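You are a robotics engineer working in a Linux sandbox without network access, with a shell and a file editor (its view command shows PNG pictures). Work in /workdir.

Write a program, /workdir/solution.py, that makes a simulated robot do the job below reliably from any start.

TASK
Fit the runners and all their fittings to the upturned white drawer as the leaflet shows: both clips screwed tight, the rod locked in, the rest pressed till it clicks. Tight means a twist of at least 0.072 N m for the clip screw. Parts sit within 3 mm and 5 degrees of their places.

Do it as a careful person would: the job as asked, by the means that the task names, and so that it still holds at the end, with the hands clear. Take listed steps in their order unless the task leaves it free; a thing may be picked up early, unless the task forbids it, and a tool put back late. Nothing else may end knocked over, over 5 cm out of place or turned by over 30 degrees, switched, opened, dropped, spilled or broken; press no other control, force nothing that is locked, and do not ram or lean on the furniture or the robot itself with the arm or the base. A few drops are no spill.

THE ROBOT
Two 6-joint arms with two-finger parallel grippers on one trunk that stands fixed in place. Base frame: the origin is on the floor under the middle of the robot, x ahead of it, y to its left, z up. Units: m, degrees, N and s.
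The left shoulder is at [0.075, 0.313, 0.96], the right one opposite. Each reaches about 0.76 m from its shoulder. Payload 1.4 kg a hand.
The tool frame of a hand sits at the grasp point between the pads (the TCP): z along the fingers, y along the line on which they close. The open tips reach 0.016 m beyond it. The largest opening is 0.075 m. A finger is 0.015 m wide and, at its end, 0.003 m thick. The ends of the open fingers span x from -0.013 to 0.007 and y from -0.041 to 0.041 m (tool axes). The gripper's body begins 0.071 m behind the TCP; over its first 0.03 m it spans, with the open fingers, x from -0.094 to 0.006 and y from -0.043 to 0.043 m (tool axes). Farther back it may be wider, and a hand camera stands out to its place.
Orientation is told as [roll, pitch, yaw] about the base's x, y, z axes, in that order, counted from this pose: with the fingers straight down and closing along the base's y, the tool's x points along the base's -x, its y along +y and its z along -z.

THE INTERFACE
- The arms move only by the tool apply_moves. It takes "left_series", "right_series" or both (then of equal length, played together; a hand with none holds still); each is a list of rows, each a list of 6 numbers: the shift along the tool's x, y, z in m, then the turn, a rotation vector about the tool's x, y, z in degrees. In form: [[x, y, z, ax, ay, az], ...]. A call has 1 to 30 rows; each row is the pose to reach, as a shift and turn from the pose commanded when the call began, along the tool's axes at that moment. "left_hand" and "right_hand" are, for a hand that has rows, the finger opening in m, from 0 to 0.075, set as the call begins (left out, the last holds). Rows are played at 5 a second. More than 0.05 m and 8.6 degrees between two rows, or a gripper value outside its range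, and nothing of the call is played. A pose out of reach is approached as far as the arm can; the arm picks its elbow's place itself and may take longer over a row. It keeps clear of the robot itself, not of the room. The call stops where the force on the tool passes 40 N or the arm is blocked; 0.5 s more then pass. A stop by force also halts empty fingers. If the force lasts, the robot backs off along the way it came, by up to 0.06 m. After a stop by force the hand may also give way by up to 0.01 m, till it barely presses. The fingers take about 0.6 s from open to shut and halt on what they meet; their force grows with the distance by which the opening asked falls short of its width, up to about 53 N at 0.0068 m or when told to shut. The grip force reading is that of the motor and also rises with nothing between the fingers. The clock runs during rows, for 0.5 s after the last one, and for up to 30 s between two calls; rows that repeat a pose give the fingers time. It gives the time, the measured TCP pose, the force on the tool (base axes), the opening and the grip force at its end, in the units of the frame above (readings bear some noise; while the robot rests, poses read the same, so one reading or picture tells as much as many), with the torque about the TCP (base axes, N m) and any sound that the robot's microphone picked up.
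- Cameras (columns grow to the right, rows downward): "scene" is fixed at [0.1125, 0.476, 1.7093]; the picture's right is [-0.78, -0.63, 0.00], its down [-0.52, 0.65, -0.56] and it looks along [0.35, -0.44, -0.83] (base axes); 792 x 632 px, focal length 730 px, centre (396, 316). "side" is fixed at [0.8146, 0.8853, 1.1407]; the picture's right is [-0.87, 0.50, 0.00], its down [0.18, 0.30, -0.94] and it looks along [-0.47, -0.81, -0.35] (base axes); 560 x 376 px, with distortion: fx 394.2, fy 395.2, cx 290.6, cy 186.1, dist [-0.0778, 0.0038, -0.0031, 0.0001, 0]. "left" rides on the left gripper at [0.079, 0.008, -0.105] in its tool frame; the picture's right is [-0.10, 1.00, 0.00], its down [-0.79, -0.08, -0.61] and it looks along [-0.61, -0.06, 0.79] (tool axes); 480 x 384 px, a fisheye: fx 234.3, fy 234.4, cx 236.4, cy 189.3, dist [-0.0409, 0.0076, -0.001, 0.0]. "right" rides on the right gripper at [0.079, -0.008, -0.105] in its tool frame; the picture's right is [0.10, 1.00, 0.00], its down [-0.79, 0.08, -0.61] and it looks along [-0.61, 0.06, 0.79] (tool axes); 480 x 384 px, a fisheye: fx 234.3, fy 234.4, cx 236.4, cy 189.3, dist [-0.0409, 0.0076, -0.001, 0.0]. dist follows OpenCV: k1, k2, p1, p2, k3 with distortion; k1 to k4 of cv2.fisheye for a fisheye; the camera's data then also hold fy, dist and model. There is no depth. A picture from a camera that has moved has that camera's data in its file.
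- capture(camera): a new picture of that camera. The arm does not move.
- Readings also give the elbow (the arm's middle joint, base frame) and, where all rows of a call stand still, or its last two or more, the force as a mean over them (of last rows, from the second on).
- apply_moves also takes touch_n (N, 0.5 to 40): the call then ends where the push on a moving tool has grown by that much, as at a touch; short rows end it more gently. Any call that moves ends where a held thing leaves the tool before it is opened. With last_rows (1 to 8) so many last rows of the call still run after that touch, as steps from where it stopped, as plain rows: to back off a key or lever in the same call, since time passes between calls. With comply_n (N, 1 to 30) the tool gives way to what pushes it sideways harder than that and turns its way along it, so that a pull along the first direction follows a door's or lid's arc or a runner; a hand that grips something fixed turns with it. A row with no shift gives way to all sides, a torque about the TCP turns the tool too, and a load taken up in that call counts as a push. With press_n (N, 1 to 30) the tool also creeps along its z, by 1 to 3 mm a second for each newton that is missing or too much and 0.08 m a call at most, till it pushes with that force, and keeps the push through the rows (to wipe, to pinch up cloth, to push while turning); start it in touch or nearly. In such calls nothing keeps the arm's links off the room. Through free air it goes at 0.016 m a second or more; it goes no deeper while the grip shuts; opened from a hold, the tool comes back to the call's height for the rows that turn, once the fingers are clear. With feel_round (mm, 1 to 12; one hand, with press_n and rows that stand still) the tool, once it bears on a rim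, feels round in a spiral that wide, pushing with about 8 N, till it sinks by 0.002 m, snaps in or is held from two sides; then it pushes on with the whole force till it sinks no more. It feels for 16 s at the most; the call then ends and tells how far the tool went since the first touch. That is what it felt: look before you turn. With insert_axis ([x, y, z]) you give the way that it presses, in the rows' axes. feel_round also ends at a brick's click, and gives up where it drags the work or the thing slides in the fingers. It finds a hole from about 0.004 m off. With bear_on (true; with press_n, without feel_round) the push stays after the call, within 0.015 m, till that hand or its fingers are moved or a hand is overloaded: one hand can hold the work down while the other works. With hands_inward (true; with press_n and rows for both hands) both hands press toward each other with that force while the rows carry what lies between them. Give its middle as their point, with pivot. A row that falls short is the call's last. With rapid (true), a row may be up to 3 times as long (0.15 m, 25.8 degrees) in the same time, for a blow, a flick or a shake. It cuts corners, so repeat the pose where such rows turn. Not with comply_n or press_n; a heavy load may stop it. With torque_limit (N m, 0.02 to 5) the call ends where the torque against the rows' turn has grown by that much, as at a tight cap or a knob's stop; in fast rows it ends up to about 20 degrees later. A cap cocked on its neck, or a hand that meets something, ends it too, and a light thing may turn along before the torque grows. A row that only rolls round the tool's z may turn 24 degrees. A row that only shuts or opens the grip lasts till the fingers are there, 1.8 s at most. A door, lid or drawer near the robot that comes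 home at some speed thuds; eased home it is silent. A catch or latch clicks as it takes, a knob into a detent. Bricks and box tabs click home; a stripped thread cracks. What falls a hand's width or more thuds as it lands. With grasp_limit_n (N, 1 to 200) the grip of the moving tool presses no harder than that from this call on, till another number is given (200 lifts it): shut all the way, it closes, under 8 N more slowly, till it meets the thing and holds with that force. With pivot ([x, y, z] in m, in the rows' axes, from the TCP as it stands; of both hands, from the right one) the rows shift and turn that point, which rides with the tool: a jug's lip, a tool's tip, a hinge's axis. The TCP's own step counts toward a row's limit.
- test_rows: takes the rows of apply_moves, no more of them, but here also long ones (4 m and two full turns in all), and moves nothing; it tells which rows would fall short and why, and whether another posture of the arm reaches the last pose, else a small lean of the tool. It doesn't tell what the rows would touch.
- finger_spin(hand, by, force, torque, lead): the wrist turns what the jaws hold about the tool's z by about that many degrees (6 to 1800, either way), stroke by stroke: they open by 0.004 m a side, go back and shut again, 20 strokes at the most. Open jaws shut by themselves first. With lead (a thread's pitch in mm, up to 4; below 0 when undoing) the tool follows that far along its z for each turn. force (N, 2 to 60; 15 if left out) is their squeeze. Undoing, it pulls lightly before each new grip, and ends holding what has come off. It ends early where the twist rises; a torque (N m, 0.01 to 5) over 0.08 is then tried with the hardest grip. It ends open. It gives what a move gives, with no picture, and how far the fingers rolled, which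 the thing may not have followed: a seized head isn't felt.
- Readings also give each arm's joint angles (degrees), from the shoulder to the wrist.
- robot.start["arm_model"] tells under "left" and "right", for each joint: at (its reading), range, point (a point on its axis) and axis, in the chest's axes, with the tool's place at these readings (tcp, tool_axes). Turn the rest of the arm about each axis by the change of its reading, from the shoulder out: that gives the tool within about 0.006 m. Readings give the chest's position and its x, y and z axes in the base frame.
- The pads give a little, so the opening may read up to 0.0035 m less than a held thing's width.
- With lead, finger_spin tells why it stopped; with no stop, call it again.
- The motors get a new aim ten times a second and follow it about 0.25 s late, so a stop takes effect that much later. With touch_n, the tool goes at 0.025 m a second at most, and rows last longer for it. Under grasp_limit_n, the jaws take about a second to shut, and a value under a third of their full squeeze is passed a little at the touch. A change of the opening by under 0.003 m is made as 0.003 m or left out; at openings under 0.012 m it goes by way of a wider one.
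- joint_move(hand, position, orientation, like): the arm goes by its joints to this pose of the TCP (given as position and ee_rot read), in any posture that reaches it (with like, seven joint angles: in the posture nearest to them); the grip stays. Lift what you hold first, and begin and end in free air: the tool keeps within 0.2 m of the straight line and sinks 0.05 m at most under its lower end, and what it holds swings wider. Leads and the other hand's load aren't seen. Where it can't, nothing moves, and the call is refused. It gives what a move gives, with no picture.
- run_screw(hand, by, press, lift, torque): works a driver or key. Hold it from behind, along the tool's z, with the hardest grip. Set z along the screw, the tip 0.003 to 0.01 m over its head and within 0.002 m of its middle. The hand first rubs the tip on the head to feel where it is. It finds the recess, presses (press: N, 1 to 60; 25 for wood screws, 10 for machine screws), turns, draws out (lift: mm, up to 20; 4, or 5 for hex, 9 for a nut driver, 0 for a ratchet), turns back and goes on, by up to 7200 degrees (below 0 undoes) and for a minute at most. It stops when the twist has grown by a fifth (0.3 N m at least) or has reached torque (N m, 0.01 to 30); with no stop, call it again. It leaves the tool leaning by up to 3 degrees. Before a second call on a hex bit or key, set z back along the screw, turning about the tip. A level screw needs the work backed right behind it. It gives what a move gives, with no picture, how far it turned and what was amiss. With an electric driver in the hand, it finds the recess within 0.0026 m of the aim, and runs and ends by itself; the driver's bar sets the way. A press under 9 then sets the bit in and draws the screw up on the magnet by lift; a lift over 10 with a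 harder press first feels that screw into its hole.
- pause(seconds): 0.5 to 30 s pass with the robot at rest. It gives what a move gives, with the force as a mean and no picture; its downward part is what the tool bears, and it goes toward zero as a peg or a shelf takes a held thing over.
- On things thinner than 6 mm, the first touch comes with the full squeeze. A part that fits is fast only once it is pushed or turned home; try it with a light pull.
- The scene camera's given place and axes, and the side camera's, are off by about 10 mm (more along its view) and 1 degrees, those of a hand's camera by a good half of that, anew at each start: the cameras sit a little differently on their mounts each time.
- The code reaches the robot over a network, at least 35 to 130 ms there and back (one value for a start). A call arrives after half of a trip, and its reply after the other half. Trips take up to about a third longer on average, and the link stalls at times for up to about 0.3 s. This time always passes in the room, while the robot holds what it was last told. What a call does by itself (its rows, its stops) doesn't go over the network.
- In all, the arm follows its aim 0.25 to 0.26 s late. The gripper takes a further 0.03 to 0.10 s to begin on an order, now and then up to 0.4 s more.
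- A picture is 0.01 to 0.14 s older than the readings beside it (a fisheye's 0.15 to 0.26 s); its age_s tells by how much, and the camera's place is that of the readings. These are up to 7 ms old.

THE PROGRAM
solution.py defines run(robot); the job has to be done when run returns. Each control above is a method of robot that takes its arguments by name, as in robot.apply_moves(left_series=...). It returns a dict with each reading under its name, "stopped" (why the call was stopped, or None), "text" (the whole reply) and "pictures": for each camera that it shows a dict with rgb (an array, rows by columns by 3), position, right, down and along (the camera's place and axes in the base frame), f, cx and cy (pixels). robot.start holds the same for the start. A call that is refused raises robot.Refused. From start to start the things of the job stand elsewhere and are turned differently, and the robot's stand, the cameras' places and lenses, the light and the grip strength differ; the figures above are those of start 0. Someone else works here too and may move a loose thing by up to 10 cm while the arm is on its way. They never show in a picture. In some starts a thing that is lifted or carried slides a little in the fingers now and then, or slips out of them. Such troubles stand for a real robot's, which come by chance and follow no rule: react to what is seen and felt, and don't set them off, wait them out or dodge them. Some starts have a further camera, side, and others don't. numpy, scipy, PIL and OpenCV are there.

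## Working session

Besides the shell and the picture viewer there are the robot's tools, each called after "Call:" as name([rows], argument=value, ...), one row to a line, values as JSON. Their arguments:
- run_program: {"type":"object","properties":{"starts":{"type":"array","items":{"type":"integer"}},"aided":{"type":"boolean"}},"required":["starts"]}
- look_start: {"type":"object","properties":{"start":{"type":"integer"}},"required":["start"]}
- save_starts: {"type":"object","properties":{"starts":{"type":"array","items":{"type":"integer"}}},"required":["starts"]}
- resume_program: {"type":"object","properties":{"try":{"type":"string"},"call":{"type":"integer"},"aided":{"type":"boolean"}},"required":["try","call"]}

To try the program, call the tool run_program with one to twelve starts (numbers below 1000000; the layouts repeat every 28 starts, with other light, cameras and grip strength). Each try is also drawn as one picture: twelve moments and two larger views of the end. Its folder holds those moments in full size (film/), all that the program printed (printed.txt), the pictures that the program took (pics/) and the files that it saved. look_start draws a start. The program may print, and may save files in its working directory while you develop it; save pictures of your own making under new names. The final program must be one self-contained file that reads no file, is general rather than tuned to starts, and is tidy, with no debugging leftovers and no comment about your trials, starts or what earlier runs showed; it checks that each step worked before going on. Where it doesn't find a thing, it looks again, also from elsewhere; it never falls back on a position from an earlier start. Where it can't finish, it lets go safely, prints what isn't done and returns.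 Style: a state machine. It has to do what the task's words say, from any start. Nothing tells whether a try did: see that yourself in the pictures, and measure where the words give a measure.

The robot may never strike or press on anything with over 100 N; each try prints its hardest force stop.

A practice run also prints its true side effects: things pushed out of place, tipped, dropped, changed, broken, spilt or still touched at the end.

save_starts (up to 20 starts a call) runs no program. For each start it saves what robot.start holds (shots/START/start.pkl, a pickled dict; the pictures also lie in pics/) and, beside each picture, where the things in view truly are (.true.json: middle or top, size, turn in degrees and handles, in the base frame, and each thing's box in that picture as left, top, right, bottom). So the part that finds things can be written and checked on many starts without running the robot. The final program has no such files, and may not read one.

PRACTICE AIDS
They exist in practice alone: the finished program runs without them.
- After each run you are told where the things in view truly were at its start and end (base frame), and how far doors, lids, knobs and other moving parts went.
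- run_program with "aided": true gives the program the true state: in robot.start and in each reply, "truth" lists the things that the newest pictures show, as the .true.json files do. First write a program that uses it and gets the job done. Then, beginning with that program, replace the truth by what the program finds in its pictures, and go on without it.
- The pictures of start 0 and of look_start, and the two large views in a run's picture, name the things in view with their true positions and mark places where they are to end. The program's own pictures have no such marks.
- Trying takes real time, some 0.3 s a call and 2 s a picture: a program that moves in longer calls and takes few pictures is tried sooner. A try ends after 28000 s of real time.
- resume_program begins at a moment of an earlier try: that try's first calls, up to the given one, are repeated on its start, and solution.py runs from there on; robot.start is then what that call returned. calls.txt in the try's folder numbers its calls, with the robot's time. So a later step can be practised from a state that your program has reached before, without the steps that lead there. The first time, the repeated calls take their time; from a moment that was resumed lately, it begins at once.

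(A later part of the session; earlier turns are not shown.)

```bash
cd /workdir; tail -c +29001 src/j_job.py; cat src/g_space.py
```

```text
          note('push', goal, off(arm.pose() @ self.held, self.target), arm.force, arm.heard, told(self, part, self.target[:3, 3]))
            if not done:
                break
        if force > 3:
            self.push([(max(self.offset()[2], 0), f) for f in np.linspace(force, 4 if name == 'runner' else 1.5, 5)[1:]])
        self.holding()
        if not self.clicked():
            self.see_held(self.look())
            if norm(self.offset() - part.kind.stands * EZ) > 0.0045 or self.pressed_before and not self.is_fast():
                return self.withdraw
        self.release()
        return self.check

    def is_fast(self):
        """Tries the held part with a light pull; one that stays counts as having clicked."""
        height = self.offset()[2]
        self.push([(height + 0.002, -force) for force in (1, 3, 4.5, 4.5)])
        fast = self.offset()[2] < height + 0.0035
        note('pull', fast, self.offset() * 1e3, self.arm.heard)
        if fast:
            self.push([(height, 0)] * 2)
            self.arm.heard.append('click')
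        return fast

    def clicked(self):
        sounds = [s for s in self.arm.heard if s in ('snap', 'click', 'pop')]
        return bool(sounds) and sounds[-1] != 'pop'

    def check(self):
        """Looks whether the part that was let go sits in its place."""
        part, name = self.part, self.part.kind.name
        expected = raised(self.target, part.kind.stands)
        view = self.look()
        score, T = self.refit(view, expected, stiffness((0.0007, 0.0007, 0.0015), 1.5))
        note('check', round(score, 2), off(T, expected), self.arm.heard, told(self, part, self.target[:3, 3]))
        if self.clicked() and not self.stroke:
            part.T, part.state = self.target, 'home'
        elif score < (0.12 if name == 'screw' else 0.25) or part.apart(T, expected) > 0.0035:
            part.presumed = None if self.stroke else expected
            return self.lose(part.body(expected).centre())
        elif self.stroke:
            part.T, part.state = part.slot, 'slot'
        elif name in ('clip', 'rod'):
            part.T, part.state = self.target, 'home'
        else:
            part.T, part.state = raised(expected, MM * (name != 'screw')), 'set'
        return self.choose

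    def strokes(self, space):
        """Tool poses at the screw's head, from the start to the end of the longest turn that the hand can make."""
        arm, best = self.arm, []
        for lean in (12, 6, 18, 0):
            R = np.array([turn(EZ, yaw) @ turn(EY, -lean) @ DOWN for yaw in range(220, -221, -10)])
            p = self.part.seat[:3, 3] + 0.0012 * EZ + math.sin(math.radians(lean)) * 0.003 * EZ - R @ vec(0.002 + lean / 12e3, 0, TIP)
            q, room = arm.calibration.joints_many(R, p)
            free = (room > 3) & (space.clearance(arm.hand, R, p + 0.001 * EZ, q, 0.016, 2) > 1)
            runs = [run[free[run]] for run in np.split(np.arange(len(R)), np.flatnonzero(~free))]
            run = max(runs, key=len)
            run = run[max(len(run) - 21, 0) // 2:][:21]
            if len(run) > len(best) + 2:
                best = [pose(R[i], p[i]) for i in run]
        return best

    def tighten(self):
        """Turns the screw in by its head, stroke by stroke, until it resists with well over the twist asked."""
        self.use(self.part.hand)
        part, arm = self.part, self.arm
        part.tries += 1
        poses = self.strokes(self.space(part))
        note('strokes', len(poses), poses and between(poses[0][:3, 2], -EZ))
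        must(len(poses) > 3)
        way = [raised(poses[0], h) for h in self.hover(poses[0], ROUND_HEAD, 0.014)]
        self.look()
        back, squeeze, turned_by, misses = [], 42, 0, 0
        for stroke in range(480 // len(poses)):
            self.reach(poses[0], way, 0.0022, opening=ROUND_HEAD, first=back, rapid=True)
            must(arm.hold(3, 0.0, grasp_limit_n=squeeze))
            gripped, free = 0.006 < arm.width < 0.0105, True
            if gripped:
                path = arm.led([arm.joints_for(T) for T in poses[::-2][::-1]])
                free = arm.play(path + path[-1:], rapid=True, torque_limit=0.1)
                turned_by += 10 * len(poses) - 15
            note('stroke', turned_by, free, arm.width, arm.squeeze, arm.miss(poses[-1]) * 1e3, told(self, part, part.seat[:3, 3]))
            misses = 0 if gripped else misses + 1
            if not gripped or not free or turned_by > 2500:
                must(arm.hold(2, ROUND_HEAD))
                self.rise(0.012)
                if misses > 2:
                    return self.lose(part.seat[:3, 3])
                if gripped and self.twist(poses[len(poses) // 2], squeeze) > 1.25 * TIGHT:
                    part.T, part.state = part.seat, 'home'
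                    return self.choose
                squeeze = 200 if turned_by > 2300 else squeeze
                back, way = [], [raised(poses[0], h) for h in self.hover(poses[0], ROUND_HEAD, 0.012)]
                self.look()
            else:
                lift = 0.011 - 0.005 * min(turned_by / 2200, 1)
                back = [solve(arm.hand, arm.command)] * 2 + arm.led([arm.joints_for(raised(T, lift)) for T in poses[-1:] + poses[::-2]])
                way = [raised(poses[0], 0.005)]
        return self.choose

    def twist(self, T, squeeze):
        """The twist with which the screw resists, told by how much farther the wrist trails when the fingers grip it."""
        arm, head = self.arm, self.part.seat[:3, 3]

        def trail(start, degrees):
            poses = [nudge(np.r_[0, 0, 0, 0, 0, -math.radians(degrees + a)], head) @ start for a in (2, 4, 6, 6)]
            must(arm.play([arm.aim(arm.joints_for(P)) for P in poses]))
            return solve(arm.hand, arm.command)[5] - arm.q[5]

        self.go(arm.joints_for(raised(T, 0.012)))
        empty = [trail(raised(T, 0.012), a) for a in (0, 6)]
        self.reach(T, [raised(T, h) for h in (0.012, 0.009, 0.005)])
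        must(arm.hold(3, 0.0, grasp_limit_n=squeeze))
        loaded = [trail(T, a) for a in (0, 6, 12)]
        note('twist', np.degrees(empty) * 10, np.degrees(loaded) * 10, arm.reply[arm.hand + '_moment'][2], told(self, self.part, head))
        must(arm.hold(2, ROUND_HEAD))
        self.rise(0.02)
        return ROLL_SPRING * (np.mean(loaded) - np.mean(empty))

    # ------------------------------------------------------------ ending

    def recover(self):
        """Gets clear after a move was stopped, and goes on with the part if it is still in the hand."""
        part, arm = self.part, self.arm
        place = apply(arm.pose(), GRIP_POINT)
        arm.hold(3)
        if part is not None:
            part.tries += 1
        if self.held is not None and arm.width > 0.003:
            self.rise(0.025)
            return self.carry
        if self.held is not None:
            self.lose(place * vec(1, 1, 0) + (self.space().height(place) + 0.006) * EZ)
        elif self.grip is not None and part is self.grip.plan.part:
            part.failed.append(self.grip.tool)
        self.rise(0.03, min(arm.width + 0.008, WIDEST))
        return self.choose

    def finish(self):
        """Lays down what the hand still holds and takes the hand away."""
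        if self.held is not None:
            self.sure = False
            self.carry()()
        self.go(self.arm.rest, WIDEST)


def run(robot):
    scene = Scene()
    board = find_board(robot.start['pictures'], scene)
    if board is None:
        print('Nothing is done: the board with the drawer was not found.')
        return
    job = Job(robot, scene, board)
    state, troubles = job.choose, 0
    while state is not None and troubles < 40:
        try:
            state = state()
        except (Trouble, robot.Refused):
            state, troubles = job.recover, troubles + 1
    job.finish()
    left = [part.name for part in job.order if part.state != 'home']
    print('Not fitted: ' + ', '.join(left) if left else 'All parts are fitted.')


# ---------------------------------------------------------------- free space

MARGINS = (0.5, 1.5, 2.5, 4, 6, 9, 13, 18)
HEADROOM = (0.3, 0.7, 1.0, 1.2, 4, 8, 12, 17)
BALLS = (21, 35, 47)
CORNER, CELLS = vec(-0.48, -0.68), (940, 1360)
TRAVEL = 5


def hand_points():
    """Points on a hand's skin in mm, with the finger that carries each and how much extra room it wants."""
    rows = []
    profile = np.array(FINGER)[::-1]
    for z in (TIP / MM, 8, 5, 2, -1, -4, -8, -13, -18, -24, -30, -37, -45, -53, -62, -71):
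        near, far, a, b, c, d = (np.interp(z, profile[:, 0], profile[:, k]) for k in range(1, 7))
        zone = int(z < -6) + int(z < -32)
        for s in np.linspace(0, 1, 2 + int((near - far) / (7, 10, 20)[zone])):
            skin = [c + s * (d - c)] + [a + s * (b - a)] * (s in (0, 1))
            rows += [[near + s * (far - near), side * y, z, side, zone] for y in skin for side in (1, -1)]
    rows += [[x, y, z, 0, 2] for x in (-94, -69, -44, -19, 6) for y in (-43, 0, 43) for z in (-71, -86, -101) if y or x in (-94, 6)]
    rows += [[-88, 0, -115, 0, 2], [10, 0, -114, 0, 3], [35, 0, -114, 0, 3], [58, 0, -114, 0, 3]]
    return np.array(sorted(rows, key=lambda row: row[4]), np.float32)


SKIN = hand_points()
TIP_SKIN = int((SKIN[:, 4] == 0).sum())


def skin_at(R, p, opening, rows=SKIN):
    points = (rows[:, :3] * MM) @ R.transpose(0, 2, 1).astype(np.float32) + p[:, None].astype(np.float32)
    return points + rows[:, 3:4] * (R[:, :, 1] * (np.asarray(opening) / 2).reshape(-1, 1)).astype(np.float32)[:, None]


def paint_heights(heights, bodies):
    for body in bodies:
        for s in body.shape.solids:
            if s.flat:
                continue
            V = apply(body.T, s.V)
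            low = np.clip(np.floor((V[:, :2].min(0) - CORNER) / MM), 0, CELLS).astype(int)
            high = np.clip(np.ceil((V[:, :2].max(0) - CORNER) / MM), 0, CELLS).astype(int)
            x, y = (CORNER[k] + (np.arange(low[k], high[k]) + 0.5) * MM for k in (0, 1))
            top, bottom = np.full((len(x), len(y)), 1.0), np.full((len(x), len(y)), -1.0)
            for n, d in zip(s.N @ body.T[:3, :3].T, s.D):
                level = -(d - n @ body.T[:3, 3] + n[0] * x[:, None] + n[1] * y) / (n[2] if abs(n[2]) > 1e-5 else 1e-5)
                top, bottom = (np.minimum(top, level), bottom) if n[2] > -1e-5 else (top, np.maximum(bottom, level))
            window = heights[low[0]:high[0], low[1]:high[1]]
            np.maximum(window, np.where(top >= bottom, top * 1e4, -1000).astype(np.int16), out=window)
    return heights


def ground_heights():
    """The table with the leaflets behind the board and the room's sides, in tenths of a mm."""
    x, y = np.meshgrid(*[CORNER[k] / MM + np.arange(CELLS[k]) + 0.5 for k in (0, 1)], indexing='ij')
    heights = np.where(x > -196, 0.0, -100.0)
    behind = x - np.where(y > -5, 285, 232)
    heights = np.where(behind > 0, np.minimum(1.74 * behind, 270), heights)
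    heights[(y > 640) & (x > -196)] = 100
    heights[y < -585] = 600
    return (heights * 10).astype(np.int16)


def disk(radius):
    s = np.arange(-int(radius + 0.5), int(radius + 0.5) + 1)
    return (np.hypot(s[:, None], s) <= radius + 0.5).astype(np.uint8)


class Space:
    """Height maps of what stands on the table, grown by several margins."""

    def __init__(self, ground, bodies):
        self.heights = grown = paint_heights(ground.copy(), bodies)
        self.fine = np.empty((len(MARGINS), *CELLS), np.int16)
        reached = 0
        for k, (margin, headroom) in enumerate(zip(MARGINS, HEADROOM)):
            grown, reached = cv2.dilate(grown, disk(int(margin + 0.5) - reached)), int(margin + 0.5)
            self.fine[k] = grown + int(10 * headroom)
        small = cv2.dilate(self.heights, np.ones((4, 4), np.uint8), anchor=(0, 0))[::4, ::4]
        self.coarse = np.array([np.max([cv2.dilate(small, disk(s * r / 4)) + int(10 * r * math.sqrt(1 - max(s - 0.2, 0) ** 2))
                                        for s in (0.3, 0.55, 0.8, 1.0)], 0) for r in BALLS])

    @staticmethod
    def cells(points, size=1):
        i, j = (np.clip(((points[..., k] - CORNER[k]) * (1000 / size)).astype(np.int32), 0, CELLS[k] // size - 1) for k in (0, 1))
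        return i * (CELLS[1] // size) + j

    def height(self, points, level=None):
        return (self.heights if level is None else self.fine[level]).ravel()[self.cells(np.asarray(points))] * 1e-4

    def levels(self, points, zones, most):
        """For each set of points, how many of the margins it keeps: 0 means that it strikes something."""
        cells, z = self.cells(points) + zones * self.heights.size, points[..., 2] * 1e4
        kept, alive = np.zeros(len(points), int), np.arange(len(points))
        for level in range(most):
            at = np.minimum(cells[alive] + level * self.heights.size, cells[alive] % self.heights.size + self.fine[1:].size)
            alive = alive[(z[alive] > self.fine.ravel()[at]).all(1)]
            kept[alive] += 1
        return kept

    def clearance(self, hand, R, p, q, opening, most=4, spare=0.0):
        """The number of margins that the hand keeps at each of these poses."""
        opening = np.broadcast_to(opening, len(p))
        centres, sizes = balls_at(hand, R, p, q), np.array([0, 1, 1, 2, 2, 2])
        over = centres[..., 2] - self.coarse.ravel()[self.cells(centres, 4) + sizes * self.coarse[0].size] * 1e-4
        kept = np.where(over.min(1) > spare, most, 0)
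        for rows in (SKIN[:TIP_SKIN], SKIN[TIP_SKIN:]):
            alive = np.flatnonzero(kept)
            for i in np.array_split(alive, 1 + len(alive) // 2000):
                kept[i] = np.minimum(kept[i], self.levels(skin_at(R[i], p[i], opening[i], rows), rows[:, 4].astype(np.int32), most))
        return kept

    def sight(self, eyes, point):
        """Whether the point can be seen from each of these places."""
        s = np.r_[np.arange(0.004, 0.04, 0.004), np.arange(0.04, 0.2, 0.01)]
        ways = (eyes - point) / np.linalg.norm(eyes - point, axis=1, keepdims=True)
        line = point + ways[:, None] * s[:, None]
        return (line[..., 2] > self.height(line)).all(1)


def stack(poses):
    poses = np.asarray(poses)
    return poses[:, :3, :3], poses[:, :3, 3]


def route(arm, space, goal, load=None):
    """Joint angles to pass on the way to the joint angles goal, clear of everything; load is points in the tool frame."""
    hand, start = arm.hand, arm.q

    def raised(q, height, back):
        T = forward(hand, q)
        inward = unit((shoulder(hand) - T[:3, 3]) * vec(1, 1, 0))
        return np.clip(solve(hand, shifted(T, height * EZ + back * inward)), FLOOR + 0.06, HIGH - 0.06)

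    def kept(stops):
        path = np.vstack([np.linspace(a, b, 2 + int(np.abs(b - a).max() / 0.03)) for a, b in zip(stops, stops[1:])])
        R, p = arm.calibration.true_many(path)
        levels = space.clearance(hand, R, p, path, arm.opening, TRAVEL + 1, 0.006)
        if load is not None:
            levels = np.minimum(levels, space.levels(load @ R.transpose(0, 2, 1) + p[:, None], 0, TRAVEL + 1))
        ends = [np.linalg.norm(p - p[k], axis=1) + 0.15 * np.abs(path - path[k]).max(1) for k in (0, -1)]
        wanted = np.minimum(np.minimum(levels[0] + ends[0] // 0.02, levels[-1] + ends[1] // 0.02), TRAVEL + 1)
        room = room_of(hand, path)
        cramped = np.maximum(min(room[0], room[-1], 2.0) - 0.5 - room, 0).sum()
        overboard = 0 if load is None else np.maximum(min(p[0, 0], p[-1, 0], -0.15) - 0.012 - p[:, 0], 0).sum() / 0.05
        floor = np.minimum(np.minimum(p[0, 2] + 0.3 * ends[0], p[-1, 2] + 0.3 * ends[1]) - 0.008, 0.065)
        skimming = np.maximum(floor - p[:, 2], 0).sum() / 0.03
        return float(np.sum(np.maximum(wanted - levels, 0) ** 2 * (1 + 3 * (levels < 2))) + cramped + overboard + skimming)

    plans = [[start, goal]]
    low = [forward(hand, q)[2, 3] - TABLE_HEIGHT for q in (start, goal)]
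    for top in (0.06, 0.1, 0.14, 0.18, 0.22, 0.27):
        for back in (0.0, 0.05, -0.06, -0.12):
            lifts = [[raised(q, h, back * (h > 0.03)) for h in sorted({min(top - z, 0.03), top - z}) if h > 0]
                     for q, z in zip((start, goal), low)]
            plans.append([start] + lifts[0] + lifts[1][::-1] + [goal])
    for top in (0.2, 0.27):
        lifts = [raised(q, max(top - z, 0), 0) for q, z in zip((start, goal), low)]
        plans.append([start, lifts[0], arm.rest, lifts[1], goal])
    faults = []
    for plan in plans:
        faults.append(kept(plan))
        if faults[-1] == 0:
            break
    return plans[int(np.argmin(faults))][1:], min(faults)


def attitudes(leans, step):
    """Tool orientations: every lean in every direction, with every roll."""
    turns = [turn(EZ, a) @ turn(EY, -lean) @ turn(EZ, roll - a) @ DOWN for lean in leans
             for a in np.arange(0, 360, 360 / max(1, round(360 * math.sin(math.radians(lean)) / step)))
             for roll in np.arange(-180, 180, step)]
    return np.array(turns)


VIEW_ATTITUDES = attitudes((0, 15, 30, 45, 60), 20)
VIEW_RAYS = np.array([[0, -0.15, 1], [0, -0.5, 1], [0.45, -0.25, 1], [-0.45, -0.25, 1], [0, 0.1, 1]])


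def viewpoint(arm, space, point, distance, others=(), steep=1.0):
    """Joint angles from which the hand's camera sees the point well, and from another side than the others did."""
    rays = VIEW_RAYS / np.linalg.norm(VIEW_RAYS, axis=1, keepdims=True)
    spots = np.vstack([apply(arm.mount, rays * distance * s) for s in (1, 1.25, 1.6, 2.1)])
    R = np.repeat(VIEW_ATTITUDES, len(spots), 0)
    p = point - (VIEW_ATTITUDES @ spots.T).transpose(0, 2, 1).reshape(-1, 3)
    q, room = arm.calibration.joints_many(R, p)
    eyes = p + R @ arm.mount[:3, 3]
    far = np.linalg.norm(eyes - point, axis=1)
    ways = (eyes - point) / far[:, None]
    cost = 3 * np.log(far / distance) + steep * 3 * (1 - ways[:, 2]) + 0.5 * np.abs(q - arm.q).max(1) \
        + np.tile([0, 0.2, 0.3, 0.3, 0.3], len(p) // len(rays))
    for eye in others:
        cost += 4 * np.exp(-(np.degrees(np.arccos(np.clip(ways @ unit(eye - point), -1, 1))) / 32) ** 2)
    for shunned in arm.shunned:
        cost += 8 * np.exp(-((q - shunned) ** 2).sum(1) / 0.3)
    tips = p[:, 2] + TIP * R[:, 2, 2] - 0.04 * np.abs(R[:, 2, 1])
    order = np.flatnonzero((room > 4) & (tips > max(point[2] + 0.022, 0.036)))
    order = order[np.argsort(cost[order])][:1500]
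    if not len(order):
        return None
    free = space.clearance(arm.hand, R[order], p[order], q[order], WIDEST, TRAVEL + 3, 0.012) > TRAVEL + 2
    hidden = sum(~space.sight(eyes[order], point + d * EZ) for d in (0.0, 0.006, 0.014))
    total = cost[order] + hidden + 100 * ~free
    return q[order[total.argmin()]] if total.min() < 50 else None
```

```bash
cd /workdir; cat src/h_grasp.py
```

```text
# ---------------------------------------------------------------- ways to hold a part

GRIP_POINT = vec(1, 0, 7) * MM
TAKING_GAPS = ((7, 7, 0.0), (4.5, 4.5, 0.4), (2.7, 2.7, 1.3), (1.2, 6, 2.2), (6, 1.2, 2.2))
LEAVING_GAPS = ((3.5, 3.5, 0.0), (1.7, 1.7, 0.8))
TIGHTNESS = vec(np.inf, 4.0, 1.8, 0.7, 0.0)
REGRASP = 5.0
SLANTS = attitudes(range(0, 66, 5), 10)
STAGES = [(-0.09, 0.3), (-0.11, 0.23), (-0.03, 0.23), (0.0, 0.31), (-0.03, 0.02), (0.07, 0.25), (-0.1, 0.34), (0.04, 0.03), (-0.04, 0.495)]


def pad_lines():
    """Places on and round a pad in mm: x, z, how far the pad recedes there, and 1 on its rim, 2 inside, 0 beside it."""
    profile, rows = np.array(FINGER)[::-1], []
    for z in (12.7, 10.6, 8.6, 6.6, 4.5, 2, -1, -5, -11, -19, -30, -44, -60):
        near, far, recess = (np.interp(z, profile[:, 0], profile[:, k]) for k in (1, 2, 3))
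        for x in np.linspace(far + 0.3, near - 0.3, 2 + int((near - far) / (2.6 if z > -3 else 9))):
            rows.append([x, z, recess, 0 if z > 11 else 1 + (-3 < z < 9 and far + 1.5 < x < near - 1.5)])
        rows += [[x, z, recess, 0] for x in (far - 2, near + 2)]
    return np.array(rows, np.float32)


PAD = pad_lines()


def extents(solids, points, axis):
    """Where lines through the points, along an axis of the solids' frame, first enter and last leave them."""
    low, high = np.full(len(points), np.inf), np.full(len(points), -np.inf)
    for s in solids:
        across = np.delete(np.arange(3), axis)
        at = np.flatnonzero(((points >= s.V.min(0)) & (points <= s.V.max(0)))[:, across].all(1))
        slope = np.where(np.abs(s.N[:, axis]) < 1e-6, 1e-6, s.N[:, axis])
        t = -(points[at][:, across] @ s.N[:, across].T + s.D) / slope
        enter, leave = t[:, slope < 0].max(1), t[:, slope > 0].min(1)
        at, enter, leave = at[enter < leave], enter[enter < leave], leave[enter < leave]
        low[at], high[at] = np.minimum(low[at], enter), np.maximum(high[at], leave)
    return low, high


class Grips:
    """Tool poses in a part's frame that hold it, with the width held, the width to pass over and a cost."""

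    def __init__(self, R, p, width, span, cost, attitude):
        self.R, self.p, self.width, self.span, self.cost, self.attitude = R, p, width, span, cost, attitude

    def __len__(self):
        return len(self.p)

    @staticmethod
    def single(held, width):
        G = inv(held)
        return Grips(G[None, :3, :3], G[None, :3, 3], vec(width), vec(width), vec(0), np.zeros(1, int))

    @staticmethod
    def of(part):
        solids = [s for s in part.shape.solids if not s.flat]
        main = np.vstack([s.V for s in solids[:3 if part.kind.name == 'bearing' else 1]])
        low, high = np.maximum(main.min(0), -0.078), np.minimum(main.max(0), 0.078)
        if part.kind.name == 'damper':
            solids = solids[:-1]
        elif part.kind.name == 'screw':
            low[2] = -0.006
        steps = [np.linspace(a + MM, b - MM, 7 if b - a > 0.012 else 5) for a, b in zip(low, high)]
        along = None if part.axis is None else int(part.axis.argmax())
        found = []
        for axis in range(3) if along is None else (1, along):
            u, v = np.delete(np.arange(3), axis)
            spots = np.array([a * np.eye(3)[u] + b * np.eye(3)[v] for a in steps[u] for b in steps[v]])
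            for sign in (1, -1)[:1 if axis == 1 and len(part.twins) > 1 else 2]:
                for swing in range(0, 1 if axis == along else 360, 10):
                    y = sign * np.eye(3)[axis]
                    z = turn(y, swing) @ np.eye(3)[u]
                    found.append(Grips._tried(part, solids, np.c_[np.cross(y, z), y, z], spots, axis, len(found)))
        return Grips(*map(np.concatenate, zip(*found)))

    @staticmethod
    def _tried(part, solids, R, spots, axis, attitude):
        p = spots - R @ GRIP_POINT
        lines = p[:, None] + (PAD[:, :2] * MM) @ R[:, ::2].T
        low, high = (e.reshape(len(p), -1) for e in extents(solids, lines.reshape(-1, 3), axis))
        low, high, on, inner = low + PAD[:, 2] * MM, high - PAD[:, 2] * MM, PAD[:, 3] > 0, PAD[:, 3] > 1
        bottom, top = np.minimum(low[:, on].min(1), 1), np.maximum(high[:, on].max(1), -1)
        both = (low < bottom[:, None] + 0.4 * MM) & (high > top[:, None] - 0.4 * MM)
        middle, count = (top + bottom) / 2, (both & inner).sum(1)
        span = 2 * np.maximum(high.max(1) - middle, middle - low.min(1))
        p[:, axis] += middle
        palm = (part.shape.points[::4] - p[:, None]) @ R
        clear = ~((palm[..., 2] < -0.06) & (palm[..., 0] > -0.1) & (palm[..., 0] < 0.11)).any(1)
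        keep = np.flatnonzero((count > 1) & (span < WIDEST - 0.004) & (top - bottom > 0.003) & clear)
        touch = both[keep] & on
        centre = touch @ PAD[:, :2] / touch.sum(1, keepdims=True)
        spread = np.sqrt((touch * ((PAD[:, :2] - centre[:, None]) ** 2).sum(2)).sum(1) / touch.sum(1))
        depth = TIP / MM - np.where(touch, PAD[:, 1], 99).min(1)
        lever = np.linalg.norm(np.delete(spots[keep] - part.balance, axis, 1), axis=1) / (0.6 * part.shape.radius + 0.004)
        cost = 2.5 / spread + 8 / depth ** 2 + 1.5 * (np.abs(centre[:, 0] - 1) / 6) ** 3 + 0.6 * lever ** 2 - 0.7
        return np.repeat(R[None], len(keep), 0), p[keep], (top - bottom)[keep], span[keep], cost, np.full(len(keep), attitude)


def rate(arm, space, R, p, width, span, gaps, rise=0.0):
    """The cost of standing at each tool pose with the fingers round a part, and the number of the best gaps."""
    cost, choice = np.full(len(p), np.inf), np.zeros(len(p), int)
    at = np.flatnonzero(R[:, 2, 2] < -0.3)
    if len(at):
        q, room = arm.calibration.joints_many(R[at], p[at])
        at, q, room = at[room > 2], q[room > 2], room[room > 2]
    if len(at) and rise:
        room = np.minimum(room, arm.calibration.joints_many(R[at], p[at] + rise * EZ)[1])
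        at, q, room = at[room > 2], q[room > 2], room[room > 2]
    if not len(at):
        return cost, choice
    shut = space.clearance(arm.hand, R[at], p[at], q, width[at])
    for k, (a, b, price) in enumerate(gaps):
        i = np.flatnonzero((cost[at] > price + TIGHTNESS[shut]) & (span[at] + (a + b) * MM < WIDEST))
        if len(i):
            j = at[i]
            level = space.clearance(arm.hand, R[j], p[j] + R[j, :, 1] * (a - b) * MM / 2, q[i], span[j] + (a + b) * MM)
            total = price + TIGHTNESS[np.minimum(level, shut[i])]
            choice[j[total < cost[j]]] = k
            cost[j] = np.minimum(cost[j], total)
    cost[at] += np.maximum(6 / room - 0.4, 0) + 1.5 * R[at, 2, 1] ** 2
    return cost, choice


def pinches(points, middle, radius, R):
    """Places at which the tool, turned by R, pinches a body of these points: turns, places, widths, spans and costs."""
    up = approach(pose(R))
    across = np.cross(R[:, 1], up)
    sides = np.linspace(*np.clip(np.percentile((points - middle) @ across, (15, 85)), -0.06, 0.06), 5)
    p = np.array([middle + s * across + h * up for s in sides for h in (-0.007, -0.0045, -0.002, 0, 0.002)]) - R @ GRIP_POINT
    x, y, z = ((points @ R)[None] - (p @ R)[:, None]).astype(np.float32).transpose(2, 0, 1)
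    depth = TIP - z
    inside = np.minimum(np.minimum(depth, 0.0068 - x), 0.75 * (x + 0.003 + 0.9 * depth))
    (low, high), (first, last), (inner, outer) = ((np.where(m, y, 1).min(1), np.where(m, y, -1).max(1))
                                                  for m in (inside > 0, inside > -0.002, (inside > 0) & (depth > 0.003)))
    keep = (outer - inner > 0.004) & (high - low < 0.06)
    ends = [(inside > 0) & (np.abs(y - end[:, None]) < 0.0008) for end in (low, high)]
    a, b = (np.c_[(x * m).sum(1), (z * m).sum(1)] / np.maximum(m.sum(1), 1)[:, None] for m in ends)
    width, centre = np.maximum(high - low, MM), (high + low) / 2
    lever = np.linalg.norm(((middle - p) @ R)[:, ::2] - (a + b) / 2, axis=1) / (0.6 * radius + 0.004)
    slant = np.linalg.norm(a - b, axis=1) / width
    cost = 3 * slant ** 2 + ((width - outer + inner) / 0.002) ** 2 + 1.5 * lever ** 2
    keep &= cost < 6
    span = 2 * np.maximum(last - centre, centre - first)
    return np.repeat(R[None], keep.sum(), 0), (p + np.outer(centre, R[:, 1]))[keep], width[keep], span[keep], cost[keep]


def placed(grips, R, p):
    """The grips' tool poses for a part at each of these poses, and the number of the grip in each."""
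    return (R[:, None] @ grips.R).reshape(-1, 3, 3), (grips.p @ R.transpose(0, 2, 1) + p[:, None]).reshape(-1, 3), \
        np.tile(np.arange(len(grips)), len(R))


def turned(R, p, turns, pivots):
    return turns @ R, pivots + (turns @ (p - pivots)[..., None])[..., 0]


def approach(T):
    """The way up from a grip that keeps the pads sliding along the part."""
    return unit(EZ - T[2, 1] * T[:3, 1])


class Plan:
    """Chooses grips that bring a part home, by way of laying it down and taking it anew where one grip won't do."""

    def __init__(self, arm, part, space, owner=None):
        """With owner, the plan of the hand on the part's side, that hand goes on from where this one lays the part down."""
        if part.grips is None:
            part.grips = Grips.of(part)
        self.arm, self.part, self.space, self.grips, self.owner = arm, part, space, part.grips, owner
        self.onward = np.mean([self.at_seat(self.grips, lift).min(0) for lift in (0, -0.0006)], 0)
        self.stages = self.values = None

    def at_seat(self, grips, lift):
        """The cost of bringing the part home with each grip, for each of its turns that look the same."""
        part = self.part
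        at = part.seat[:3, 3] + (part.kind.stands + lift) * EZ
        R, p, g = placed(grips, part.seat[:3, :3] @ part.twins, np.tile(at, (len(part.twins), 1)))
        cost = rate(self.arm, self.space, R, p, grips.width[g], grips.span[g], LEAVING_GAPS, part.kind.depth + 0.006)[0]
        overhang = np.linalg.norm((R @ (WRIST - GRIP_POINT))[:, :2], axis=1)
        aside = np.linalg.norm((grips.p + grips.R @ GRIP_POINT - part.pegs)[g, :2], axis=1) / (0.012 + 0.1 * part.shape.radius)
        return (cost + 3 * (1 + R[:, 2, 2]) + 5 * overhang + 0.6 * np.minimum(aside, 1.5) ** 2).reshape(len(part.twins), -1)

    def _stances(self, grips, down, tilted):
        """Tool poses for the part lying on the plane z = 0, or held a little short of that; their costs, grips and turns."""
        part = self.part
        turns = facing(down) @ part.twins
        R, p, g = placed(grips, turns, -turns @ part.balance)
        twin = np.repeat(np.arange(len(turns)), len(grips))
        keep = (R[:, 2, 2] < -0.15) & (np.abs(R[:, 2, 1]) < (0.96 if part.axis is None or len(grips) == 1 else 0.3))
        R, p, g, twin = R[keep], p[keep], g[keep], twin[keep]
        lean = np.cross(R[:, :, 2], -EZ) + 1e-9
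        axes, tilts = lean / np.linalg.norm(lean, axis=1, keepdims=True), np.radians(np.arange(0, 36, 3))
        up = (np.cos(tilts)[:, None, None] * EZ + np.sin(tilts)[:, None, None] * np.cross(EZ, axes))[:, :, None] @ turns[twin]
        rising = np.diff(-(up[:, :, 0].astype(np.float32) @ (part.hull - part.balance).T.astype(np.float32)).min(2), axis=0) > 0
        safe = np.maximum(3 * rising.cumprod(0).sum(0) - 9, 0) if tilted else 0 * g
        lean = Rotation.from_rotvec(axes * np.radians(tilted * safe)[:, None]).as_matrix() if len(R) else R
        R, p = turned(R, p, lean, 0 * p)
        p[:, 2] += 0.0015 * tilted - ((lean @ turns[twin])[:, 2] @ (part.hull - part.balance).T).min(1)
        sides = SKIN[:, 3] * R[:, 2, 1:2] * (grips.span[g, None] / 2 + 0.003)
        heights = (R[:, 2] @ SKIN[:, :3].T * MM + p[:, 2:] + sides) / MM
        level = sum((heights > np.take(HEADROOM, k + SKIN[:, 4].astype(int))).all(1) for k in range(4))
        keep = level > 0
        return R[keep], p[keep], TIGHTNESS[level[keep]] + tilted * (0.5 + safe[keep] / 20), g[keep], twin[keep]

    def _on_stages(self, grips, rest, gaps, tilted):
        """For each stage of this rest and each grip: the cost of standing there, and the tool poses that were judged."""
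        stages = [s for s in self.stages if s[0] == rest]
        R, p, flat, g, twin = self._stances(grips, self.part.rests[rest][0], tilted)
        costs = np.full((len(stages), len(grips)), np.inf)
        if not len(p) or not stages:
            return costs, []
        order = np.argsort(flat + 0.3 * grips.cost[g])
        _, first, member = np.unique((twin * 1000 + grips.attitude[g])[order], return_index=True, return_inverse=True)
        first, member = order[first], member[np.argsort(order)]
        frames = np.array([s[1] for s in stages])
        Rs, ps, _ = placed(Grips(R[first], p[first], *[None] * 4), frames[:, :3, :3], frames[:, :3, 3])
        each = np.tile(g[first], len(stages))
        cost = rate(self.arm, self.space, Rs, ps, grips.width[each], grips.span[each], gaps, 0.02)[0].reshape(len(stages), -1)
        cost = cost[:, member] + flat - np.minimum(flat[first][member], cost[:, member])
        np.minimum.at(costs, (np.arange(len(stages))[:, None], g), cost)
        return costs, [frame @ pose(R[i], p[i]) for frame, i in zip(frames, cost.argmin(1))]

    def _find_stages(self):
        """Flat free places where the part can lie: the rest, a frame on the ground and the part's pose."""
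        part, space, self.stages, places = self.part, self.space, [], 0
        for x, y in STAGES:
            at, before = vec(x, y * part.side, np.interp(y, (0.1, 0.15, 0.43, 0.44), (FLOOR_TOP, BOARD_TOP, BOARD_TOP, 0)) * MM), len(self.stages)
            if places == 4 or y < 0.15 and list(PAINTS)[main_paint(part)] in ('ivory', 'steel', 'grey'):
                continue
            for rest, (down, margin) in enumerate(part.rests):
                for yaw in range(0, 360 * (margin > 9), 30):
                    frame, R = pose(turn(EZ, yaw), at), facing(down)
                    T = frame @ pose(R, -R @ part.balance - EZ * (R[2] @ (part.hull - part.balance).T).min())
                    points = apply(T, part.shape.points[::5])
                    if np.abs(space.height(points, 5) - HEADROOM[5] * MM - at[2]).max() < 0.002:
                        self.stages.append((rest, frame, T))
            places += len(self.stages) > before
        self.stages.sort(key=lambda s: s[0])

    def widen(self):
        """Works out what it costs to get home from each stage, and with each grip by way of a stage."""
        if self.stages is not None:
            return
        if self.owner:
            self.owner.widen()
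            self.stages, self.values = self.owner.stages, self.owner.values
        else:
            self._find_stages()
            self.values = np.zeros(0)
        if not self.stages:
            return
        rests = range(len(self.part.rests))
        lay = np.min([np.vstack([self._on_stages(self.grips, rest, LEAVING_GAPS[:1], tilted)[0] for rest in rests])
                      for tilted in (0, 1)], 0)
        if self.owner:
            self.onward = np.minimum(self.onward, (lay + self.values[:, None]).min(0))
            return
        take = np.vstack([self._on_stages(self.grips, rest, TAKING_GAPS[1:2], 0)[0] for rest in rests]) + self.grips.cost
        risk = np.array([REGRASP + 25 / self.part.rests[s[0]][1] for s in self.stages])
        for _ in range(4):
            self.values = (take + self.onward).min(1) + risk
            self.onward = np.minimum(self.onward, (lay + self.values[:, None]).min(0))

    def _as_it_lies(self):
        """What it costs to get home from a stage on which the part lies as it does now."""
        part = self.part
        rest = np.argmax([(part.twins @ down @ part.T[2, :3] * -1).max() + (margin > 9) for down, margin in part.rests])
        return min([value for value, stage in zip(self.values, self.stages) if stage[0] == rest] + [30])

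    def _best(self, R, p, width, span, cost, failed):
        """Of these tool poses round the part: the number, the open hand's pose, the opening and the cost of the best, or None."""
        if not len(p):
            return None
        more, choice = rate(self.arm, self.space, R, p, width, span, TAKING_GAPS, 0.02)
        cost = cost + more + 1.0 * (1 + R[:, 2, 2])
        for T in failed:
            cost += 4 * np.exp((np.sum(R * T[:3, :3], (1, 2)) - 3) / 0.15)
        for i in np.argsort(cost)[:min(np.isfinite(cost).sum(), 60)]:
            a, b, _ = TAKING_GAPS[choice[i]]
            tool, opening = pose(R[i], p[i] + R[i, :, 1] * (a - b) * MM / 2), span[i] + (a + b) * MM
            if self.open_above(tool, opening):
                return i, tool, opening, cost[i]
        return None

    def _gripping(self, failed):
        """The best of the grips that hold the part squarely."""
        part, grips, twins = self.part, self.grips, self.part.twins
        R, p, g = placed(grips, part.T[:3, :3] @ twins, np.tile(part.T[:3, 3], (len(twins), 1)))
        at = np.flatnonzero((R[:, 2, 2] < -0.3) & np.isfinite(self.onward[g]))
        g = g[at]
        found = self._best(R[at], p[at], grips.width[g], grips.span[g], grips.cost[g] + self.onward[g], failed)
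        if found is None:
            return None
        i, tool, opening, cost = found
        lying = part.T @ pose(twins[at[i] // len(grips)])
        held = inv(pose(grips.R[g[i]], grips.p[g[i]]))
        return Take(self, tool, opening, grips.width[g[i]], held, lying, cost - self.onward[g[i]], cost, False)

    def _snatching(self, failed):
        """The best way to pinch the part anyhow, only to carry it to where it can be gripped squarely."""
        part, R = self.part, SLANTS[np.abs(SLANTS[:, 2, 1]) < 0.5]
        points = apply(part.T, part.shape.points[::1 + len(part.shape.points) // 350]).astype(np.float32)
        middle = apply(part.T, part.balance)
        nearest = points[np.linalg.norm(points - self.arm.calibration.base[:3, 3] - shoulder(self.arm.hand), axis=1).argmin()]
        R = R[self.arm.calibration.joints_many(R, (middle + nearest) / 2 - R @ GRIP_POINT)[1] > 1]
        R = R[np.argsort(2 * R[:, 2, 1] ** 2 + R[:, 2, 2] + np.random.default_rng(len(failed)).uniform(0, 1.5, len(R)))[:900]]
        found = [pinches(points, middle, part.shape.radius, attitude) for attitude in R]
        if not found:
            return None
        R, p, width, span, cost = map(np.concatenate, zip(*found))
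        found = self._best(R, p, width, span, cost + 2.5, failed)
        if found is None:
            return None
        i, tool, opening, cost = found
        return Take(self, tool, opening, width[i], inv(pose(R[i], p[i])) @ part.T, part.T, cost, cost + self._as_it_lies() + 1.5, True)

    def open_above(self, T, opening):
        p = T[:3, 3] + np.outer((0.004, 0.01, 0.018, 0.026), approach(T))
        R = np.repeat(T[None, :3, :3], len(p), 0)
        q, room = self.arm.calibration.joints_many(R, p)
        return room.min() > 0.5 and self.space.clearance(self.arm.hand, R, p, q, opening, 1).all()

    def take(self, failed=()):
        """The best way to take the part from where it lies, or None; failed lists tool poses that didn't work."""
        best = self._gripping(failed)
        if best is None or best.cost > REGRASP + 3:
            self.widen()
            best = self._gripping(failed)
        if self.part.state == 'loose' and (best is None or best.cost > REGRASP + 3 and best.strain > 2.5):
            best = cheapest([best, self._snatching(failed)])
        return best

    def take_for(self, use, failed=()):
        """The best way to take a long part for a use that tells its cost for the part's pose in the hand, or None."""
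        grips = self.grips
        R, p, g = placed(grips, self.part.T[None, :3, :3], self.part.T[None, :3, 3])
        cost = rate(self.arm, self.space, R, p, grips.width, grips.span, TAKING_GAPS, 0.02)[0] + grips.cost
        self.onward, tried = np.full(len(grips), np.inf), set()
        for i in np.argsort(cost)[:np.sum(cost < 6)]:
            family = (round(R[i, 0, 2] * 3), round(R[i, 0, 0]), round((grips.p[i] + grips.R[i] @ GRIP_POINT)[0] / 0.026))
            if family not in tried and len(tried) < 24:
                tried.add(family)
                self.onward[i] = use(inv(pose(grips.R[i], grips.p[i])))
        return self._gripping(failed)

    def leave(self, held, width, home=True):
        """Where the held part is to go: its pose, and whether that is its seat."""
        grip, part = Grips.single(held, width), self.part
        direct = np.min([self.at_seat(grip, lift)[:, 0] + lift / 0.001 for lift in (0, 0.0015)], 0) + (0 if home else np.inf)
        options = [(direct.min() - 2, part.seat @ pose(part.twins[direct.argmin()]), True)]
        if direct.min() > REGRASP + 3:
            self.widen()
            for rest in range(len(part.rests)):
                values = np.minimum(self.values[[s[0] == rest for s in self.stages]], 40)
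                for tilted in (0, 0.5, 1):
                    costs, tools = self._on_stages(grip, rest, LEAVING_GAPS, tilted)
                    options += [(cost + value, tool @ held, False) for cost, value, tool in zip(costs[:, 0], values, tools)]
        best = min(options, key=lambda option: option[0])
        return best[1:] if np.isfinite(best[0]) else (self._anyhow(held, width), False)

    def _anyhow(self, held, width):
        """The pose in which the part comes nearest to a stage, however it then falls."""
        turns, corners = SLANTS[SLANTS[:, 2, 2] < -0.7][::3], apply(held, self.part.hull)
        lowest = (turns[:, 2] @ corners.T).min(1)
        bottom = np.minimum(lowest, skin_at(turns, 0 * turns[:, 0], width + 0.007)[..., 2].min(1) - 0.0015)
        offsets = -(turns @ corners.mean(0)) * vec(1, 1, 0) - np.outer(bottom, EZ)
        places = [vec(x, y * self.arm.side, 0) for x, y in STAGES]
        p = np.vstack([offsets + place + self.space.height(place, 7) * EZ - HEADROOM[7] * MM * EZ for place in places])
        R, widths = np.tile(turns, (len(places), 1, 1)), np.full(len(p), width)
        cost = np.minimum(rate(self.arm, self.space, R, p, widths, widths, LEAVING_GAPS, 0.02)[0], 50)
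        drop = p[:, 2] + np.tile(lowest, len(places)) - np.repeat([self.space.height(place) for place in places], len(turns))
        best = np.argmin(cost + drop / 0.002 + R[:, 2, 2])
        return pose(R[best], p[best]) @ held


class Take:
    """A planned grip: the tool's pose and opening, the width held, the part's pose in the hand and where it lies,
    the cost of the grip alone (strain) and with all that follows, and whether it is a mere pinch."""

    def __init__(self, plan, tool, opening, width, held, lying, strain, cost, rough):
        self.plan, self.tool, self.opening, self.width, self.held = plan, tool, opening, width, held
        self.lying, self.strain, self.cost, self.rough = lying, strain, cost, rough


def cheapest(takes):
    return min(filter(None, takes), key=lambda take: take.cost, default=None)


# ---------------------------------------------------------------- raking a part into reach

RAKE_ATTITUDES = attitudes(range(30, 121, 10), 10)


class Stroke:
    """A push that frees a part from behind or before the board: along the board's edge, or on round its corner."""

    def __init__(self, part, loose):
        """loose lists the other loose parts; those that the part would run into are noted as hindrances."""
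        self.part, self.corners, self.middle = part, apply(part.T, part.hull), apply(part.T, part.balance)
        outward, sideways = np.sign(self.middle[0]) * EX, np.sign(self.middle[1]) * EY
        self.along_edge = (self.corners @ sideways).min() < 0.434 or self.middle @ sideways < 0.45
        self.way, self.across = (sideways, outward) if self.along_edge else (-outward, sideways)
        self.back, self.plough = (self.corners @ self.way).min(), self.along_edge * (0.15 if outward[0] > 0 else 0.35)
        self.length, self.hindrances = (0.452 if self.along_edge else -0.07) - self.back, []
        for other in loose:
            apart, both = apply(other.T, other.balance) - self.middle, part.shape.radius + other.shape.radius
            if MM < apart @ self.way < self.length + both + 0.02 and abs(apart @ self.across) < 0.7 * both + 0.012:
                self.hindrances.append(other)
                self.length = self.length if self.along_edge else max(apart @ self.way - both - 0.02, 0.045)

    def plan(self, arm, rake, held, space, crowded):
        """The cost, and the tool's poses, of pushing with the lower end of the held rake; crowded is the space with the part."""
        points, top, across = apply(held, rake.shape.points[::2]), self.corners[:, 2].max(), self.across
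        R = RAKE_ATTITUDES[np.abs(RAKE_ATTITUDES[:, 2] @ held[:3, 0]) > 0.6]
        ends = points[np.abs(rake.shape.points[::2, 0]) > 0.085].astype(np.float32)
        ahead, aside, up = ((R.transpose(0, 2, 1) @ axis).astype(np.float32) @ ends.T for axis in (self.way, across, EZ))
        bottom = up.min(1) - 0.0015
        up -= bottom[:, None]
        foot = up < np.clip(0.6 * top, 0.006, 0.011)
        a, b, front = -np.where(foot, -aside, -9).max(1), np.where(foot, aside, -9).max(1), np.where(foot, ahead, -9).max(1)
        thirds = np.clip((3 * (aside - a[:, None]) / (b - a)[:, None]).astype(int), 0, 2)
        slants = np.diff([np.where(foot & (thirds == k), ahead, -9).max(1) for k in range(3)], axis=0) / ((b - a) / 3)
        shape = (4 * (slants - self.plough) ** 2).sum(0) + (np.where(up < top, ahead, -9).max(1) - front) / 0.003
        best, steps = (np.inf, []), np.arange(0, self.length + 0.024, 0.015)
        for offset in np.arange(-0.015, 0.0151, 0.003):
            cost = shape + 3 * np.exp((abs(offset) - (b - a) / 2) / 0.005)
            p = np.outer(self.back - 0.009 - front, self.way) + np.outer(self.middle @ across + offset - (a + b) / 2, across) - np.outer(bottom, EZ)
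            at, worst, done = np.flatnonzero(cost < min(best[0], 10)), np.full(len(R), 4), np.zeros(len(R), int)
            for shift, room in [(h * EZ, crowded) for h in (0, 0.02, 0.04)] + [(s * self.way, space) for s in steps]:
                q, slack = arm.calibration.joints_many(R[at], p[at] + shift) if len(at) else (None, at)
                at, q = (at[slack > 4], q[slack > 4]) if (slack > 4).any() else (at[:0], None)
                if len(at):
                    level = np.minimum(room.clearance(arm.hand, R[at], p[at] + shift, q, 0.03, 6, 0.008) // 6 * 4,
                                       room.levels(points @ R[at].transpose(0, 2, 1) + (p[at] + shift)[:, None], 0, 4))
                    at, level = at[level > 0], level[level > 0]
                    worst[at], done[at] = np.minimum(worst[at], level), done[at] + (room is space)
            cost = np.where(done >= min(5, len(steps)), cost + 0.5 * TIGHTNESS[worst] + 6 * (1 - done / len(steps)), np.inf)
            i = cost.argmin()
            if cost[i] < best[0]:
                best = cost[i], [pose(R[i], p[i] + s * self.way) for s in np.arange(0, steps[done[i] - 1] + 0.001, 0.0075)]
        return best
```

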